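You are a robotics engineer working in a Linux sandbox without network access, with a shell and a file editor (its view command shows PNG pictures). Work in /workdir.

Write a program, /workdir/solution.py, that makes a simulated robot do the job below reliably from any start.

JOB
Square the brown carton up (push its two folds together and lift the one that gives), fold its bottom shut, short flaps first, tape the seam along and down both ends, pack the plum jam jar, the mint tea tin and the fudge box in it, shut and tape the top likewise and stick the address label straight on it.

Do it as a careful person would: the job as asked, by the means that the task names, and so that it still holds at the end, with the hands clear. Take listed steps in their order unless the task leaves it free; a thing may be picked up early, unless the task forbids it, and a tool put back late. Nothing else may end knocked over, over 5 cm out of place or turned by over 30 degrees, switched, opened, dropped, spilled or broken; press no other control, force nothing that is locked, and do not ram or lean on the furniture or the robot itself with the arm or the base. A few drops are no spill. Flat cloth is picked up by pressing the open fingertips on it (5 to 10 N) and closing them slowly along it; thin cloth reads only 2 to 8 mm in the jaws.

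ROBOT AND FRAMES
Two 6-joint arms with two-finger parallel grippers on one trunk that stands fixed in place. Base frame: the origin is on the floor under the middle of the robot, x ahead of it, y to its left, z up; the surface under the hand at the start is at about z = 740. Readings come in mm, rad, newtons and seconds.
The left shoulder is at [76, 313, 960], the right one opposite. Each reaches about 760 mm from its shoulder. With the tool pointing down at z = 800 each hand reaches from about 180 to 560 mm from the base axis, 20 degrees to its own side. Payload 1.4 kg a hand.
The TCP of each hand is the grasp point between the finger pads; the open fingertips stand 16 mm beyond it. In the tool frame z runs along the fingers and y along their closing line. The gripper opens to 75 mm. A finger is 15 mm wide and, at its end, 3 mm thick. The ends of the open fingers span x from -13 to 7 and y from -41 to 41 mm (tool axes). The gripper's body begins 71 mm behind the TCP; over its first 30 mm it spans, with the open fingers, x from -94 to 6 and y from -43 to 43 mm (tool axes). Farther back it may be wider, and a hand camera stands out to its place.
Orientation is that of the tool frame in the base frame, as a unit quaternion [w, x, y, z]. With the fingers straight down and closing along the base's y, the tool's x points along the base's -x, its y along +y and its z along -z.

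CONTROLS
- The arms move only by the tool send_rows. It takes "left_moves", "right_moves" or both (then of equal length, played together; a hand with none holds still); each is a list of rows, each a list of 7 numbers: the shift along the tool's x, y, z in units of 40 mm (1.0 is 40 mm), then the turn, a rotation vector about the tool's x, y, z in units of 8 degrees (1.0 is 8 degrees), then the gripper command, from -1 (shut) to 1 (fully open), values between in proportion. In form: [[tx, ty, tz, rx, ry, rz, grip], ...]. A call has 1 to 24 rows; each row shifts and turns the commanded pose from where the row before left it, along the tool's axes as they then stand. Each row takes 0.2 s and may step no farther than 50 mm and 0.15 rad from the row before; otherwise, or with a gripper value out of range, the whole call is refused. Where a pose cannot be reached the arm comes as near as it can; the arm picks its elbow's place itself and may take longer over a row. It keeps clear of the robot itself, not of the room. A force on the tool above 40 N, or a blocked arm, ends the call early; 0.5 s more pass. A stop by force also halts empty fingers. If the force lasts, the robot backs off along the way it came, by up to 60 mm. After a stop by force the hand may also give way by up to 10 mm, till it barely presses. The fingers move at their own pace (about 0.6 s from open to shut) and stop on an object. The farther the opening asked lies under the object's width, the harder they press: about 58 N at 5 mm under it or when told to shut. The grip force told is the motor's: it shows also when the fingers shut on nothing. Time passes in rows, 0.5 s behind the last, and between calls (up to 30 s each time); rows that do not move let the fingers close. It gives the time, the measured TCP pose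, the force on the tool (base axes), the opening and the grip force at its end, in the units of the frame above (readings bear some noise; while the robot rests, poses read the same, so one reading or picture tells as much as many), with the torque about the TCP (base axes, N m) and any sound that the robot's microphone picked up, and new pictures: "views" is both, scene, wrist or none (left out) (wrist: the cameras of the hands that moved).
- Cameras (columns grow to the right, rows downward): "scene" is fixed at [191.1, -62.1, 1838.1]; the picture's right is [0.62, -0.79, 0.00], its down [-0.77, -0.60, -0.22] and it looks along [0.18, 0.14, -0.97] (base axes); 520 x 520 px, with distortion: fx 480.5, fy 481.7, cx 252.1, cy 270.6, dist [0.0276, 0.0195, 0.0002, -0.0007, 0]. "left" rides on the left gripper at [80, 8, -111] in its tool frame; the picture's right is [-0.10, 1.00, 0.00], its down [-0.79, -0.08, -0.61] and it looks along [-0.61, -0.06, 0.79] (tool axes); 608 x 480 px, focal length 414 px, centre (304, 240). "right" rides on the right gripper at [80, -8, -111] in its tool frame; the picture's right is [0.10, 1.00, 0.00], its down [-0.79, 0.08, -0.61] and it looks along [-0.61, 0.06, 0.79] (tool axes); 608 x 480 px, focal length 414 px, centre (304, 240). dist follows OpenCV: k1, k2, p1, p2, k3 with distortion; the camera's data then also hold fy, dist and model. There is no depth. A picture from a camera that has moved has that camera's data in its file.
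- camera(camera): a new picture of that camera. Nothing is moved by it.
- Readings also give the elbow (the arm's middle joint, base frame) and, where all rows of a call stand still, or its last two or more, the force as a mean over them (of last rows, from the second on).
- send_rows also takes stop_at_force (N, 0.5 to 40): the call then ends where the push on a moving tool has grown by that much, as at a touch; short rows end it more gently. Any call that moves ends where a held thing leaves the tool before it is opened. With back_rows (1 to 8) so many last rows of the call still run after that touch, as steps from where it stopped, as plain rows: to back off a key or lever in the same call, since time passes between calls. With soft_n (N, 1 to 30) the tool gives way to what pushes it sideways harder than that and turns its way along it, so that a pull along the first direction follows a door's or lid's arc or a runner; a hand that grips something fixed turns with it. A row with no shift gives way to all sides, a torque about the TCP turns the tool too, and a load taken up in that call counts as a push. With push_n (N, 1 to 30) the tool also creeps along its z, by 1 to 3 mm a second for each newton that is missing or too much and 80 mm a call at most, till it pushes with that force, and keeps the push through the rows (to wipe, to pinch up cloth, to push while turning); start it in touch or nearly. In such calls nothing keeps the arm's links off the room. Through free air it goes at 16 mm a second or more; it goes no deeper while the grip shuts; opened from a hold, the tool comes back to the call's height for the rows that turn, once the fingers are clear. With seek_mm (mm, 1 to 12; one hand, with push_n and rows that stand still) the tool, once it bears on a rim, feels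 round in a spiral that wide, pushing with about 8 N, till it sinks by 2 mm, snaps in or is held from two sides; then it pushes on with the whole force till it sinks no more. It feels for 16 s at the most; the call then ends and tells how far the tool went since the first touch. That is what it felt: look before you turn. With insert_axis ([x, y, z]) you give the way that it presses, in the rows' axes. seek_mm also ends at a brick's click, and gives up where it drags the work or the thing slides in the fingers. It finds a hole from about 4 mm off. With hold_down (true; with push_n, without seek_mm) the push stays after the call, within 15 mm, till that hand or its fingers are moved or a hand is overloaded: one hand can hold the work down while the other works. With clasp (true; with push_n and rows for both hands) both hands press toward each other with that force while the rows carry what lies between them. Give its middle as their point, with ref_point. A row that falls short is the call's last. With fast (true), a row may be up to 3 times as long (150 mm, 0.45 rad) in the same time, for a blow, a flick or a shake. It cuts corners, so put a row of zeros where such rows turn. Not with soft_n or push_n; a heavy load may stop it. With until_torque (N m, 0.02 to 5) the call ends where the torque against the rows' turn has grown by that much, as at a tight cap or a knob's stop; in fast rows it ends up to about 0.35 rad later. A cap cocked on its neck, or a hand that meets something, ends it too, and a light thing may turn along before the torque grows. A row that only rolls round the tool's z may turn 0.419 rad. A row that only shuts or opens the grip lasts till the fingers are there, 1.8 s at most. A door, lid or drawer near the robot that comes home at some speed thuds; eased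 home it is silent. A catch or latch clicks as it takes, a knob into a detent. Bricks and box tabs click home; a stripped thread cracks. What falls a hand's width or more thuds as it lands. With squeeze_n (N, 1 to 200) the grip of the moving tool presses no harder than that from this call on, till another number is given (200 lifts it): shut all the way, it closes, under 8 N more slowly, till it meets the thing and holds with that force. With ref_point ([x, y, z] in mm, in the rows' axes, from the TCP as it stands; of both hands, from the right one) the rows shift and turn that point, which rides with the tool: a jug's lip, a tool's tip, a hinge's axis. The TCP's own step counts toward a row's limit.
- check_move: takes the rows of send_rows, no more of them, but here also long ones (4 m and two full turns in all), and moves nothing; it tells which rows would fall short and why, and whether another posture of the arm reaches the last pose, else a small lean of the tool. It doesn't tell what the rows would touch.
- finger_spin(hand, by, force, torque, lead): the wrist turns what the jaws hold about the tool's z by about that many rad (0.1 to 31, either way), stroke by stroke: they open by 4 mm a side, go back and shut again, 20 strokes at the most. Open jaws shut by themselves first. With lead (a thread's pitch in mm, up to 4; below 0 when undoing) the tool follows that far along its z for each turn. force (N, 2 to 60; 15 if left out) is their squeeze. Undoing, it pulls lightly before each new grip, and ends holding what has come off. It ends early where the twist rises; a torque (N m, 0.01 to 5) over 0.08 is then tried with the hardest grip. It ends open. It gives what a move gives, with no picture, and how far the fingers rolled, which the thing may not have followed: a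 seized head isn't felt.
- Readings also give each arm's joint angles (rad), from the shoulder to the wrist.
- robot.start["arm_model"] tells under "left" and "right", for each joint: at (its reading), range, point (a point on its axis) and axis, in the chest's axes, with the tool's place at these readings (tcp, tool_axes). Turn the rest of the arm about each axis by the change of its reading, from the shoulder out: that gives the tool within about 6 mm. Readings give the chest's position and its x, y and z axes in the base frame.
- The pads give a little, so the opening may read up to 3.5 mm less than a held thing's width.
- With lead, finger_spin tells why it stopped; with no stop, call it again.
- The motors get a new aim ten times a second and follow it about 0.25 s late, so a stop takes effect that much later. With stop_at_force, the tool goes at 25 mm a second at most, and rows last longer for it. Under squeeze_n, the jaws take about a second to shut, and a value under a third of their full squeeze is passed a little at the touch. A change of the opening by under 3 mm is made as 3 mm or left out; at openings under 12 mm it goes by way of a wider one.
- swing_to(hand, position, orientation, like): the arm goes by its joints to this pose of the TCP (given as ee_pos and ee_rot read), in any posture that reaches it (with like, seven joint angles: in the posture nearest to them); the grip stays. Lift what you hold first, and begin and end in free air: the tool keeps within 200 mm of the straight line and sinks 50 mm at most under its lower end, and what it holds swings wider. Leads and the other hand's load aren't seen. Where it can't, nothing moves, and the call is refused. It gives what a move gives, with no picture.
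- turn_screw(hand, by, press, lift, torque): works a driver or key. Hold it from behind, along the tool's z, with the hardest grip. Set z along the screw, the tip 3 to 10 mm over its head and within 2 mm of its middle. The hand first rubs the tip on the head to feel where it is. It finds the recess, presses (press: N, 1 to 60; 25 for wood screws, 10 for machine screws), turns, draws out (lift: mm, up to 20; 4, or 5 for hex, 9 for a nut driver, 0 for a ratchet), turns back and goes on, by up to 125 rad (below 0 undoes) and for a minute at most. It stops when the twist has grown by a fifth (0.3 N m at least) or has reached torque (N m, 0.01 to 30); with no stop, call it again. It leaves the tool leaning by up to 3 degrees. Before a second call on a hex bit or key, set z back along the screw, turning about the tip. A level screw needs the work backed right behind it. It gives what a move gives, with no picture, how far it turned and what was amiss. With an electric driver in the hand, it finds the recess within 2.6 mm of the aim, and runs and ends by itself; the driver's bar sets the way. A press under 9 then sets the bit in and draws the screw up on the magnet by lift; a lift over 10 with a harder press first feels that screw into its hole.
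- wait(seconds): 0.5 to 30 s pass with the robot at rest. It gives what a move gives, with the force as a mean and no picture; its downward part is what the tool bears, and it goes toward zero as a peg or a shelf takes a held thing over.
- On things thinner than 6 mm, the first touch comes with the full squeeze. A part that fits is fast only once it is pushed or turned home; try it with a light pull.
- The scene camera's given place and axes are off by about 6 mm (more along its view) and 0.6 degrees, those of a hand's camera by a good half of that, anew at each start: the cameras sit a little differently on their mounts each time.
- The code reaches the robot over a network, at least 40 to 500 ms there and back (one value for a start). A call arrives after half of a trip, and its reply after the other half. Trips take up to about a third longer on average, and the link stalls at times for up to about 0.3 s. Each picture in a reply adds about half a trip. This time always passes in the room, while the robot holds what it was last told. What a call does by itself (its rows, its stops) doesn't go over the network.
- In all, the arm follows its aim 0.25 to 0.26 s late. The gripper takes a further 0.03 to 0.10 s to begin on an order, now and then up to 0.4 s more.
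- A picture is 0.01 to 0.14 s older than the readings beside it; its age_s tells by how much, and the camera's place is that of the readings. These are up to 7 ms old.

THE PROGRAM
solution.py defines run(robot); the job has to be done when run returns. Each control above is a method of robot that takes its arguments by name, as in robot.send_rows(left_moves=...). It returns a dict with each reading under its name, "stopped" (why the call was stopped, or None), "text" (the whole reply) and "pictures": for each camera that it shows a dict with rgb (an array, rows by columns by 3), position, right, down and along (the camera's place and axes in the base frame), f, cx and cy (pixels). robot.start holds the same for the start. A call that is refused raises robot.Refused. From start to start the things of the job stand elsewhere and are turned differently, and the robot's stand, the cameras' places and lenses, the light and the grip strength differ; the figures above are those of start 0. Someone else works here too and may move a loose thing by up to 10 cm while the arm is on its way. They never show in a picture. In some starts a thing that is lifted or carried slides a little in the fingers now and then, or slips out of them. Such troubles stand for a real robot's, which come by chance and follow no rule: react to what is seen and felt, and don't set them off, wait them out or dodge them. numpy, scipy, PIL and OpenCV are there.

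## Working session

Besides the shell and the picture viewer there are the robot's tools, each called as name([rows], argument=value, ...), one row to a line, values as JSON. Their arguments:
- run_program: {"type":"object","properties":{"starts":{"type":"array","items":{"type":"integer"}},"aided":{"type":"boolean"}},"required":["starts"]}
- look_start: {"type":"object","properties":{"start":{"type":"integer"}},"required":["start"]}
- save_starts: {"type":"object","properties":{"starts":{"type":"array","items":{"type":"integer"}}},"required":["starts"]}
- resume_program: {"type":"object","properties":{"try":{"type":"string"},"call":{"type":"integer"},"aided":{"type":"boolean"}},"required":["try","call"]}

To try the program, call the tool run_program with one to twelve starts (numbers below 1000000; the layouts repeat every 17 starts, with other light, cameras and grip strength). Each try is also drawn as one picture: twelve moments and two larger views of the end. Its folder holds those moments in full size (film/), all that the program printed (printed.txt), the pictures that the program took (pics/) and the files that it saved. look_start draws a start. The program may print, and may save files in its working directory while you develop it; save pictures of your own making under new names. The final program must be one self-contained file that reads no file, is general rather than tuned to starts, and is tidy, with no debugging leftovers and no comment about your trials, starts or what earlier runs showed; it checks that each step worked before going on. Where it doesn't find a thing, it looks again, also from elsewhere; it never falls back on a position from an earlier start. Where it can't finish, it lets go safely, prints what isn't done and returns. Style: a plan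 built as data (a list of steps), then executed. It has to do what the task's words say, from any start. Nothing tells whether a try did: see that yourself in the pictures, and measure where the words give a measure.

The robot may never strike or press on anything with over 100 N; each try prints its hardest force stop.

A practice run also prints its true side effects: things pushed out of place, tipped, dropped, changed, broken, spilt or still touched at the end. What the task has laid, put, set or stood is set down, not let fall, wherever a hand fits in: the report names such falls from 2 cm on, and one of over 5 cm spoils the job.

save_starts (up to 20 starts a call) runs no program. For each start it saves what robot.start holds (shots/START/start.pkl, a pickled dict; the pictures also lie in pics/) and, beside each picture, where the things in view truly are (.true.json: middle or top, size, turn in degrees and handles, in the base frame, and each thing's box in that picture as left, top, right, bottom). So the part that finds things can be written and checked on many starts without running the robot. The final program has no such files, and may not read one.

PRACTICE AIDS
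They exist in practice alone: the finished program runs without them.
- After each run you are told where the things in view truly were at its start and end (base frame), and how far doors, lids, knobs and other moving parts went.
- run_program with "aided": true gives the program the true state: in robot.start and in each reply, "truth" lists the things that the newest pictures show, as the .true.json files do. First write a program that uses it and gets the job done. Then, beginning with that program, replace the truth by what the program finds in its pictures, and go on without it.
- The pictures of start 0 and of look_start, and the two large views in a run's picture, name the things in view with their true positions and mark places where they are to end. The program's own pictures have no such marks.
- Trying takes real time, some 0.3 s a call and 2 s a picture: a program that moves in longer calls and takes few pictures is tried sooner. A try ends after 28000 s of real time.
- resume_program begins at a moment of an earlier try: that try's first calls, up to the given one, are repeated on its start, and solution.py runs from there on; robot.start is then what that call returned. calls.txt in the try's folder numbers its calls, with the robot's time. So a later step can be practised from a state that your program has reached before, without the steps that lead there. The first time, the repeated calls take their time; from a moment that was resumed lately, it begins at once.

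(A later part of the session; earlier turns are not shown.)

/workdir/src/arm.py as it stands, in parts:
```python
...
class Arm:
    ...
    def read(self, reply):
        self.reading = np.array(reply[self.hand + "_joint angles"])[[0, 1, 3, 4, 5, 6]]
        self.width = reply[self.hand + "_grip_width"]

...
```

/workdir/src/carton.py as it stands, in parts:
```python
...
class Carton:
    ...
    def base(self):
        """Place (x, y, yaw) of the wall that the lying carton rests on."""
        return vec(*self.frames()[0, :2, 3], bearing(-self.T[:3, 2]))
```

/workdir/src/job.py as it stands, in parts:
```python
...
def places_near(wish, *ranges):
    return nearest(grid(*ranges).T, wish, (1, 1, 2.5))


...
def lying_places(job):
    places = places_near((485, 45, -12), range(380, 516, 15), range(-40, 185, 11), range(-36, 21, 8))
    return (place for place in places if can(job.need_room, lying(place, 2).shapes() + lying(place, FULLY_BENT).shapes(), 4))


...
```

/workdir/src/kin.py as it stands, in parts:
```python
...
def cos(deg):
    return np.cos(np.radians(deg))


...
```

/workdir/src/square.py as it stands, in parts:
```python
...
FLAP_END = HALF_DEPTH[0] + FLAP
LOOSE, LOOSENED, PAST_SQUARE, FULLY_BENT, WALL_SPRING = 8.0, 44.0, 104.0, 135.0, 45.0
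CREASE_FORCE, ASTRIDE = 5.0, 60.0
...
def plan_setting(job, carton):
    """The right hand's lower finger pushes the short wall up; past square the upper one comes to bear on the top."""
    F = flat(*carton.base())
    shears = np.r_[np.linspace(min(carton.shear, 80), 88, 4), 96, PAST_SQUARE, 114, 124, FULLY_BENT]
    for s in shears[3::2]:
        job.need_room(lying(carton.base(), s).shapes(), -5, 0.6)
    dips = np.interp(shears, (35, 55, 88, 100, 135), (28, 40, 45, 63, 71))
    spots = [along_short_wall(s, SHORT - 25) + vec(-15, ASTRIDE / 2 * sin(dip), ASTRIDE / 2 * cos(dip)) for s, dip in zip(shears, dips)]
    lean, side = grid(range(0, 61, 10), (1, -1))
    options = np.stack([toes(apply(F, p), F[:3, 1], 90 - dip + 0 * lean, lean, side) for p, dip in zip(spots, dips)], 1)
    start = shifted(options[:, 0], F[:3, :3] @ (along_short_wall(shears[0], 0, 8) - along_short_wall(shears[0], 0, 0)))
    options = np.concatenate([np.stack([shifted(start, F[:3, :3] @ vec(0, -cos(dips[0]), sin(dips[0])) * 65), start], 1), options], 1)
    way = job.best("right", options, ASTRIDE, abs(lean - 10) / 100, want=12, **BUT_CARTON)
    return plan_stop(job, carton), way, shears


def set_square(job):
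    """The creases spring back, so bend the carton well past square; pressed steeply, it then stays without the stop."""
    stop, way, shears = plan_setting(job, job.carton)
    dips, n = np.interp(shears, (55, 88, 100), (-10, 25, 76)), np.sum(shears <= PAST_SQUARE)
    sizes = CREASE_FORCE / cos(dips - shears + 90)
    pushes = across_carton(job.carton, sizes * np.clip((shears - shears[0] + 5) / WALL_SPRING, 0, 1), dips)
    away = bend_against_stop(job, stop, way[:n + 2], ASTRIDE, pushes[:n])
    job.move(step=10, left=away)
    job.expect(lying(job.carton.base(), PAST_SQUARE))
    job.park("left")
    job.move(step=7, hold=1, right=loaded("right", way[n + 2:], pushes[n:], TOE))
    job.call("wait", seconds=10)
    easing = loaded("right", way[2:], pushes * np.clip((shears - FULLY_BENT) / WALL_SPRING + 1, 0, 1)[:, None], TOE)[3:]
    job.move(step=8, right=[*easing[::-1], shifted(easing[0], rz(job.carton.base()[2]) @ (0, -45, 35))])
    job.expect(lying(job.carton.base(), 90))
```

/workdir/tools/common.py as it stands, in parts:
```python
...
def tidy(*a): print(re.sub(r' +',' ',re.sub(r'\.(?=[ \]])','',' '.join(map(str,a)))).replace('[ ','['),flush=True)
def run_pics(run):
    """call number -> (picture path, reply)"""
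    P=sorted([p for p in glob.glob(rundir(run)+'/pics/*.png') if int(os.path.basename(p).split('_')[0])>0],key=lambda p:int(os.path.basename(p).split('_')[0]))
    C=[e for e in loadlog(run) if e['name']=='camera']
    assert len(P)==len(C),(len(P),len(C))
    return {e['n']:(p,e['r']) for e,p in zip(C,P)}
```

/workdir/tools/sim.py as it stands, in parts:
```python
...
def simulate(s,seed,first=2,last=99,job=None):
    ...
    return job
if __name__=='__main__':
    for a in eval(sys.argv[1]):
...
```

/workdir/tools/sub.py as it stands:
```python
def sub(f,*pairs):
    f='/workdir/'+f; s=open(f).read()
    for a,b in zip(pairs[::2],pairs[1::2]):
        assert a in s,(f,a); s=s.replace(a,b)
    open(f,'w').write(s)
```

resume_program(try="100_start201", call=211, aided=true)

```text
start 201: the program ran to its end; ended at 764 s after 51 calls; force stops 0; side effects: none; picture: runs/104_start201/film.png
truly, at the start (base frame, mm): brown carton middle [319.0, 164.0, 742.0], turned -99.0 degrees; plum jam jar middle [442.0, 366.0, 778.0], turned 87.0 degrees; brown carton inside top [275.0, 171.0, 818.0], turned -99.0 degrees; mint tea tin middle [449.0, 470.0, 779.0], turned 87.0 degrees; fudge box middle [531.0, 415.0, 764.0], turned 89.0 degrees; address label middle [461.0, -262.0, 815.0], turned -76.0 degrees; brown carton back wall middle [295.0, 16.0, 751.0], turned to 178.0 degrees (shut 90.0, open 0.0); brown carton back bottom flap middle [207.0, 30.0, 751.0], turned to 0.0 degrees (shut 90.0, open 0.0); brown carton back top flap middle [383.0, 2.0, 751.0], turned to 0.0 degrees (shut 90.0, open 0.0); brown carton front bottom flap middle [231.0, 178.0, 742.0], turned to 0.0 degrees (shut 90.0, open 0.0); brown carton left wall middle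 [324.0, 199.0, 748.0], turned to 2.0 degrees (shut 90.0, open 0.0); brown carton left bottom flap middle [240.0, 212.0, 748.0], turned to 0.0 degrees (shut 90.0, open 0.0); brown carton front top flap middle [406.0, 150.0, 742.0], turned to 0.0 degrees (shut 90.0, open 0.0); brown carton left top flap middle [408.0, 185.0, 748.0], turned to 0.0 degrees (shut 90.0, open 0.0); gift tray middle [486.0, 418.0, 746.0], turned 87.0 degrees; label feeder middle [486.0, -255.0, 777.0], turned -76.0 degrees
truly, at the end (base frame, mm): brown carton middle [476.0, 62.0, 866.0], turned 166.0 degrees; plum jam jar middle [442.0, 366.0, 778.0], turned 87.0 degrees; brown carton inside top [458.0, -13.0, 911.0], turned 166.0 degrees; mint tea tin middle [449.0, 470.0, 779.0], turned 87.0 degrees; fudge box middle [531.0, 415.0, 764.0], turned 89.0 degrees; address label middle [461.0, -262.0, 815.0], turned -76.0 degrees; brown carton back bottom flap middle [411.0, -79.0, 955.0], turned to -3.2 degrees (shut 90.0, open 0.0); brown carton right bottom flap middle [335.0, 20.0, 951.0], turned to -1.0 degrees (shut 90.0, open 0.0); brown carton front bottom flap middle [476.0, 62.0, 955.0], turned to 0.5 degrees (shut 90.0, open 0.0); brown carton back wall middle [411.0, -77.0, 866.0], turned to 101.5 degrees (shut 90.0, open 0.0); brown carton right wall middle [335.0, 19.0, 866.0], turned to 78.5 degrees (shut 90.0, open 0.0); brown carton back top flap middle [411.0, -77.0, 778.0], turned to 0.0 degrees (shut 90.0, open 0.0); brown carton left bottom flap middle [552.0, -35.0, 951.0], turned to 0.3 degrees (shut 90.0, open 0.0); brown carton right top flap middle [335.0, 20.0, 782.0], turned to -0.0 degrees (shut 90.0, open 0.0); label feeder middle [486.0, -255.0, 777.0], turned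 -76.0 degrees; brown carton left wall middle [552.0, -35.0, 866.0], turned to 78.5 degrees (shut 90.0, open 0.0)
truly, parts that move: brown carton back wall turns from 90 (shut) to 0 (open) degrees: 178 at the start, 45 to 178 on the way, 101.5 at the end; brown carton back bottom flap turns from 90 (shut) to 0 (open) degrees: 0 at the start, -17.7 to 1.5 on the way, -3.2 at the end; brown carton back top flap turns from 90 (shut) to 0 (open) degrees: 0 at the start, 0 to 0 on the way, 0 at the end; brown carton front bottom flap turns from 90 (shut) to 0 (open) degrees: 0 at the start, 0 to 0.5 on the way, 0.5 at the end; brown carton left wall turns from 90 (shut) to 0 (open) degrees: 2 at the start, 2 to 135 on the way, 78.5 at the end; brown carton left bottom flap turns from 90 (shut) to 0 (open) degrees: 0 at the start, 0 to 0.3 on the way, 0.3 at the end; brown carton front top flap turns from 90 (shut) to 0 (open) degrees: 0 at the start, 0 to 1.9 on the way, 1.9 at the end; brown carton left top flap turns from 90 (shut) to 0 (open) degrees: 0 at the start, 0 to 3.1 on the way, 1.3 at the end
```

```bash
cd /workdir && cat runs/104_start201/out.txt | cut -c1-170; grep -n "bend\|set_square" runs/104_start201/trace.txt | cut -c1-200; ls runs/104_start201/pics | grep png | head -20
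```

```text
     felt 1.7
   225 at [445 135 810] x[-12 -99 0] z[-99 12 -0] sh118 fl[ 0 -1 1 0 1 0 0 1]
   225 l tip [441.1 280.  798.4] e [-1.2  3.3 -2.9] [ 1.1  0.3 -0.7] F [ 0.6 -0.6  1.3] w 0.0
   225 r tip [426.4  72.3 871.9] e [22.2 25.  40.9] [ 6.7 -5.8 -0.1] F [ 0.1  0.3 -7.1] w 60.2
   228 at [444 135 810] x[-12 -99 0] z[-99 12 -0] sh118 fl[ 0 -1 1 0 1 0 0 1]
   228 l tip [ 315.7  338.2 1079.6] e [ 0.1 -1.8 -1.4] [ 0.1  0.2 -0.4] F [-1.7  0.4  1.9] w 0.0
   228 r tip [426.1  72.7 871. ] e [21.8 25.4 40. ] [ 6.7 -5.7 -0.1] F [-0.   0.1 -6.7] w 60.2
   231 at [453 179 796] x[-12 -99 0] z[-99 12 -0] sh135 fl[ 0 -1 1 0 1 0 0 1]
   231 l tip [ 315.6  338.6 1079.2] e [-0.1 -1.4 -1.7] [ 0.1  0.2 -0.3] F [-1.5  0.3  1.7] w 0.0
   231 r tip [434.3 130.6 849.4] e [12.6 12.  32.3] [ 4.3 -3.  -0.5] F [ 0.7  1.3 -6.5] w 59.9
   234 at [439 103 818] x[-10 -99 0] z[-99 10 0] sh93 fl[ 0 -1 1 0 1 0 0 1]
     242 [438 102 818] y-90 sh94 [0 0 0 0]
     262 [444 -9 866] y-14 sh78 [-3 1 0 0]
6:217 bend_against_stop:1277 t641 l [431.5 244.3 739.7] F[ 0. -0.3 -8.7] w0
8:219 bend_against_stop:1279 t647 r [417.8 -86.3 875.4] F[ 0.3 0.3 -0.6] w60
9:220 bend_against_stop:1279 t648 r [418.8 -71.2 863.8] F[-0.1 0.1 -0.4] w60
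10:221 bend_against_stop:1279 t650 r [421.2 -58.5 854.5] F[ 0.4 0.7 -0.1] w60
11:222 bend_against_stop:1280 t656 l [430.8 241.3 740.1] F[-0.1 -2. -9.1] w0 r [416.8 56.6 883.4] F[ 1.4 3.9 -8.6] w60
12:223 bend_against_stop:1280 t657 l [430.9 241.7 740.2] F[ -0.3 -1.7 -10.3] w0 r [416.4 70.5 875.1] F[ 0.7 1.8 -9.3] w60
13:224 set_square:1339 t660 l [433.2 280.9 799.3] F[ 0.7 -0.6 1.2] w0
15:229 set_square:1342 t671 r [426.7 130.1 846.8] F[ 0.4 1.3 -6.4] w60
16:230 set_square:1343 t682 l [ 314. 345.5 1075.3] F[-1.4 0.2 1.6] w0 r [426.4 131.5 847.8] F[ 0.5 1.3 -6.5] w60
17:232 set_square:1345 t689 r [422.1 -1.1 909. ] F[-0.6 -0.6 0.3] w60
18:233 set_square:1345 t690 r [420.5 -18.7 921.9] F[-0.2 -0. 0. ] w60
248_right.png
262_scene.png
263_right.png
265_scene.png
268_scene.png
271_scene.png
273_scene.png
274_left.png
275_right.png
277_left.png
279_right.png
294_scene.png
295_left.png
296_right.png
298_left.png
300_right.png
```

```bash
cd /workdir && for d in runs/09[89]_* runs/100_*; do awk -v d=${d#runs/} '/^-- /{s=$2} / sh[0-9]+ \[/{if(s>=5&&s<=13){match($0,/sh[0-9]+/); o=o" "s":"substr($0,RSTART+2,RLENGTH-2)}} END{print d,o}' $d/out.txt; done | cut -c1-120; grep -n "carry_by_flap" runs/104_start201/trace.txt | cut -c1-200
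```

```text
098_start153  5:86 6:82 7:86 8:87 9:87 10:86 11:88 13:88 13:88 13:88 13:88
098_start154  5:93 6:83 7:87 8:87 9:88 10:88 11:89 13:90
098_start155  5:94 6:83 7:88 8:88 9:88 10:89 11:91 13:91
098_start156  5:82 6:83 7:88 8:89 9:88 10:89 11:91 13:90
098_start158  5:93 6:83 7:88 8:88 9:88 10:89 11:89 13:89
098_start159  5:93 6:81 7:87 8:86 9:86 10:86 11:89 13:89
098_start160 
098_start162  5:86 6:77 7:88 8:87 9:87 10:88 11:88 13:88
098_start165 
098_start167 
098_start168  5:93 6:84 7:88 8:88 9:88 10:89 11:90 13:90
098_start169  5:94 6:80 7:88 8:87 9:87 10:88 11:89 13:90
099_start170  5:93 6:85 7:88 8:87 9:87 10:87 11:89 13:89
099_start171  5:93 6:84 7:88 8:88 9:89 10:88 11:90 13:90
099_start173  5:94 6:84 7:88 8:87 9:88 10:88 11:89 13:90
099_start174  5:9 5:93 6:82 7:87 8:87 9:87 10:87 11:89 12:89 13:89
099_start176  5:92 6:82 7:88 8:88 9:87 10:88 11:90 13:90
099_start177  5:93 6:84 7:87 8:87 9:87 10:89 11:90 12:90 13:89
099_start178  5:93 6:82 7:88 8:87 9:89 10:89 11:90 13:90
099_start179  5:94 6:84 7:88 8:87 9:88 10:88 11:90 13:89
099_start180  5:83 6:79 7:87 8:88 8:89 9:88 10:89 11:90 13:91
099_start182  5:94 6:82 7:88 8:88 9:88 10:88 11:89 13:90
099_start184  5:51 5:93 6:84 7:88 8:88 9:90 10:88 11:90 13:90
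099_start185  5:93 6:83 7:87 8:87 9:87 10:88 11:88 13:88 13:89 13:89 13:89 13:89 12:89 12:89 12:89 13:89
100_start190  5:94 6:84 7:88 8:88 9:87 10:87 11:89 13:89
100_start191  5:2 5:91 6:84 7:87 8:88 9:86 10:86 11:87 13:89
100_start193  5:93 6:83 7:87 8:87 9:87 10:87 11:88 13:88
100_start194  5:94 6:83 7:87 8:87 9:87 10:88 11:88 12:88 13:88
100_start196  5:93 6:83 7:88 8:87 9:88 10:88 11:90 13:90
100_start197  5:78
100_start199  5:93 6:82 7:88 8:88 9:88 10:88 11:88 13:89
100_start201  5:2 5:46
100_start202  5:93 6:82 7:87 8:87 9:87 10:88 11:87 13:88
100_start203  5:92 6:79 7:88 8:88 9:88 10:89 11:89 13:89
24:245 carry_by_flap:1522 t730 r [323.7 102.4 899.7] F[-1.5 -0.3 0.3] w40
25:246 carry_by_flap:1522 t732 r [337.3 113.1 894.3] F[-0.7 -0.2 0.8] w40
26:247 carry_by_flap:1522 t734 r [348.5 118.6 889.7] F[0.1 0.1 0.3] w40
28:249 carry_by_flap:1524 t741 r [ 406.2 -10.4 1034.1] F[0.7 0.1 0.1] w2
29:250 carry_by_flap:1524 t744 r [416.1 -79.5 961.2] F[ 0.3 0.1 -2.3] w2
```

```bash
cd /workdir && python3 - <<'E'
exec(open('tools/sub.py').read().split("if __name__")[0])
sub('src/square.py','104.0, 135.0, 45.0','104.0, 138.0, 45.0','    sizes = CREASE_FORCE / cos(dips - shears + 90)\n','    sizes = CREASE_FORCE / np.maximum(cos(dips - shears + 90), 0.53)\n','114, 124, FULLY_BENT]','115, 126, FULLY_BENT]')
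sub('src/job.py','places_near((485, 45, -12), range(380, 516, 15)','places_near((440, 45, -12), range(365, 501, 15)')
E
cat > /tmp/a.py <<'E'
import sys; L=eval(sys.argv[1]); sys.argv=['x','[]']
exec(open('/workdir/tools/sim.py').read())
for s in L:
    job=simulate(s,0,2,7)
    tidy('    ',*[job.at[n].base().round() for n in (2,3,5) if n in job.at])
E
time tools/par /tmp/a.py '[0,1,2,3,4,5,6,7,8,9,10,12,14,15,16]'
```

```text
L0/0 ok 19s 
 [374 7 -7] [429 -18 -16] [431 -11 -17]
L2/0 ok 16s 
 [461 69 20] [445 58 -13] [451 65 -13]
L4/0 ok 26s 
 [423 83 4] [421 91 -1] [421 99 -2]
L6/0 ok 13s 
 [436 174 -6] [436 174 -8] [438 177 -9]
L8/0 ok 17s 
 [379 91 15] [448 72 -2] [450 80 -6]
L10/0 ok 18s 
 [448 53 5] [444 43 -10] [448 53 -11]
L14/0 ok 18s 
 [316 164 -9] [426 116 -3] [432 130 -1]
L16/0 ok 14s 
 [447 -5 -3] [442 -3 -4] [445 -6 -4]
L1/0 ok 16s 
 [375 35 10] [436 61 -16] [440 73 -14]
L3/0 ok 14s 
 [464 23 -24] [465 19 -23] [470 22 -26]
L5/0 ok 13s 
 [454 101 0] [461 97 0] [469 97 -1]
L7/0 ok 36s 
 [521 78 20] [473 82 -0] [478 90 -1]
L9/0 ok 20s 
 [354 101 0] [443 99 -9] [448 101 -9]
L12/0 ok 20s 
 [476 87 8] [447 89 -6] [449 100 -7]
L15/0 ok 19s 
 [352 112 -20] [446 92 -12] [450 95 -13]
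real	2m21.986s
user	4m30.167s
sys	0m6.433s
```

```bash
cd /workdir && cat src/label.py
```

```text
# ---------------------------------------------------------------- the address label

# The label's frame: origin in the middle of the edge that overhangs the feeder, x along the label.
LABEL, LABEL_LEVEL, LABEL_ASIDE = vec(114, 76), TABLE + 75, 24.0
LABEL_PINCH, LABEL_FREE, LABEL_DROOP = 15.0, 38.0, 12.0
LABEL_BALLS = np.array([(x, 0, z, 14) for x in (-28, 22) for z in (35, 65, 100)], float)


def plan_peeling(job, side):
    """One finger goes under the label's free end, which bends up between the pads as they shut."""
    dip = np.arange(25.0, 56, 5)
    bent = LABEL_FREE * X + (LABEL_FREE - LABEL_PINCH) * np.c_[-cos(dip), 0 * dip, sin(dip)]
    spots = np.stack(np.broadcast_arrays((-35, 0, 24), (LABEL_PINCH, 0, 3), bent, (LABEL_PINCH, 0, 45), (LABEL_PINCH + 10, 0, 125)), 1)
    paths = flat(*job.places["feeder"], LABEL_LEVEL) @ tip_at(spots, down(0, 90 - dip, side)[:, None])
    return job.best("right", paths, 34, abs(dip - 30) / 25, but=("arm", "label"), touching=("feeder",))


def plan_laying(job, carton, side):
    """The label's far edge touches first and sticks; then the fingers swing down round it."""
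    def plan(aside):
        far = seam_of(carton) @ flat(-LABEL[0] / 2, aside, 180)
        dip = np.arange(30.0, 46, 5)
        slopes = np.outer(dip + LABEL_DROOP, (1, 1, 0.7, 0.45, 0.25, 0.12, 0.12, 0.12))
        spots = (LABEL[0] - LABEL_PINCH) * np.stack([-cos(slopes), 0 * slopes, sin(slopes)], -1)
        spots += [45 * Z, 8 * Z, *np.zeros((4, 3)), (-22, 0, 3), (-50, 0, 25)]
        paths = far @ tip_at(spots, down(0, 90 - dip, side)[:, None])
        return far, job.best("right", paths, 10, abs(dip - 35) / 30, want=8, but=("arm", "label"), touching=("carton",), load=NOTHING)

    return job.best_of(plan, zip((LABEL_ASIDE, -LABEL_ASIDE)))


def peel_label(job):
    def plan(side):
        plan_laying(job, job.carton, side)
        plan_peeling(job, side)
        return side

    find(job, "feeder")
    side = job.best_of(plan, zip((90, -90)))
    path = approach(job, "right", "feeder", 34, lambda: plan_peeling(job, side))
    job.ease(right=path[1])
    job.move(step=4, opening=13, ramp=True, right=path[2])
    job.grasp("right", -1, 3, "label", path[0])
    job.move(step=8, hold=1, right=path[3:])
    job.arms["right"].load, job.label_side = LABEL_BALLS, side


def lay_label(job):
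    far, path = plan_laying(job, job.carton, job.label_side)
    job.travel("right", path[0])
    job.ease(right=path[1])
    job.move(step=6, hold=1, right=path[2:6])
    job.release("right", 10, *path[6:])
    job.label = far @ pose(-LABEL[0] * X)


def press_label(job):
    """Dab the label down from end to end; rubbing would drag the carton along."""
    def plan(hand):
        yaw, lean = grid(range(0, 360, 180), range(-50, 51, 10))
        spots = apply(job.label, np.outer(np.linspace(LABEL[0] - 9, 9, 6), X))
        R = job.label[:3, :3] @ ry(lean) @ rz(yaw) @ FINGERS_DOWN
        paths = touch_at(spots, Z, R[:, None])
        return hand, job.best(hand, paths, 40, give(hand, paths[:, 0], Z) / 10, but=("arm",), touching=("carton",))

    hand, dabs = job.best_of(plan, zip(HANDS))
    job.park(OTHER[hand])
    job.travel(hand, shifted(dabs[0], 40 * Z), 40)
    way = [P for T in dabs for P in (shifted(T, 14 * Z), T, *[loaded(hand, T, -7 * Z)] * 3, T, shifted(T, 14 * Z))]
    job.move(step=12, **{hand: way + [shifted(dabs[-1], 50 * Z)]})
```

```bash
cd /workdir && tools/b exp/all.py
```

```text
(no output)
```

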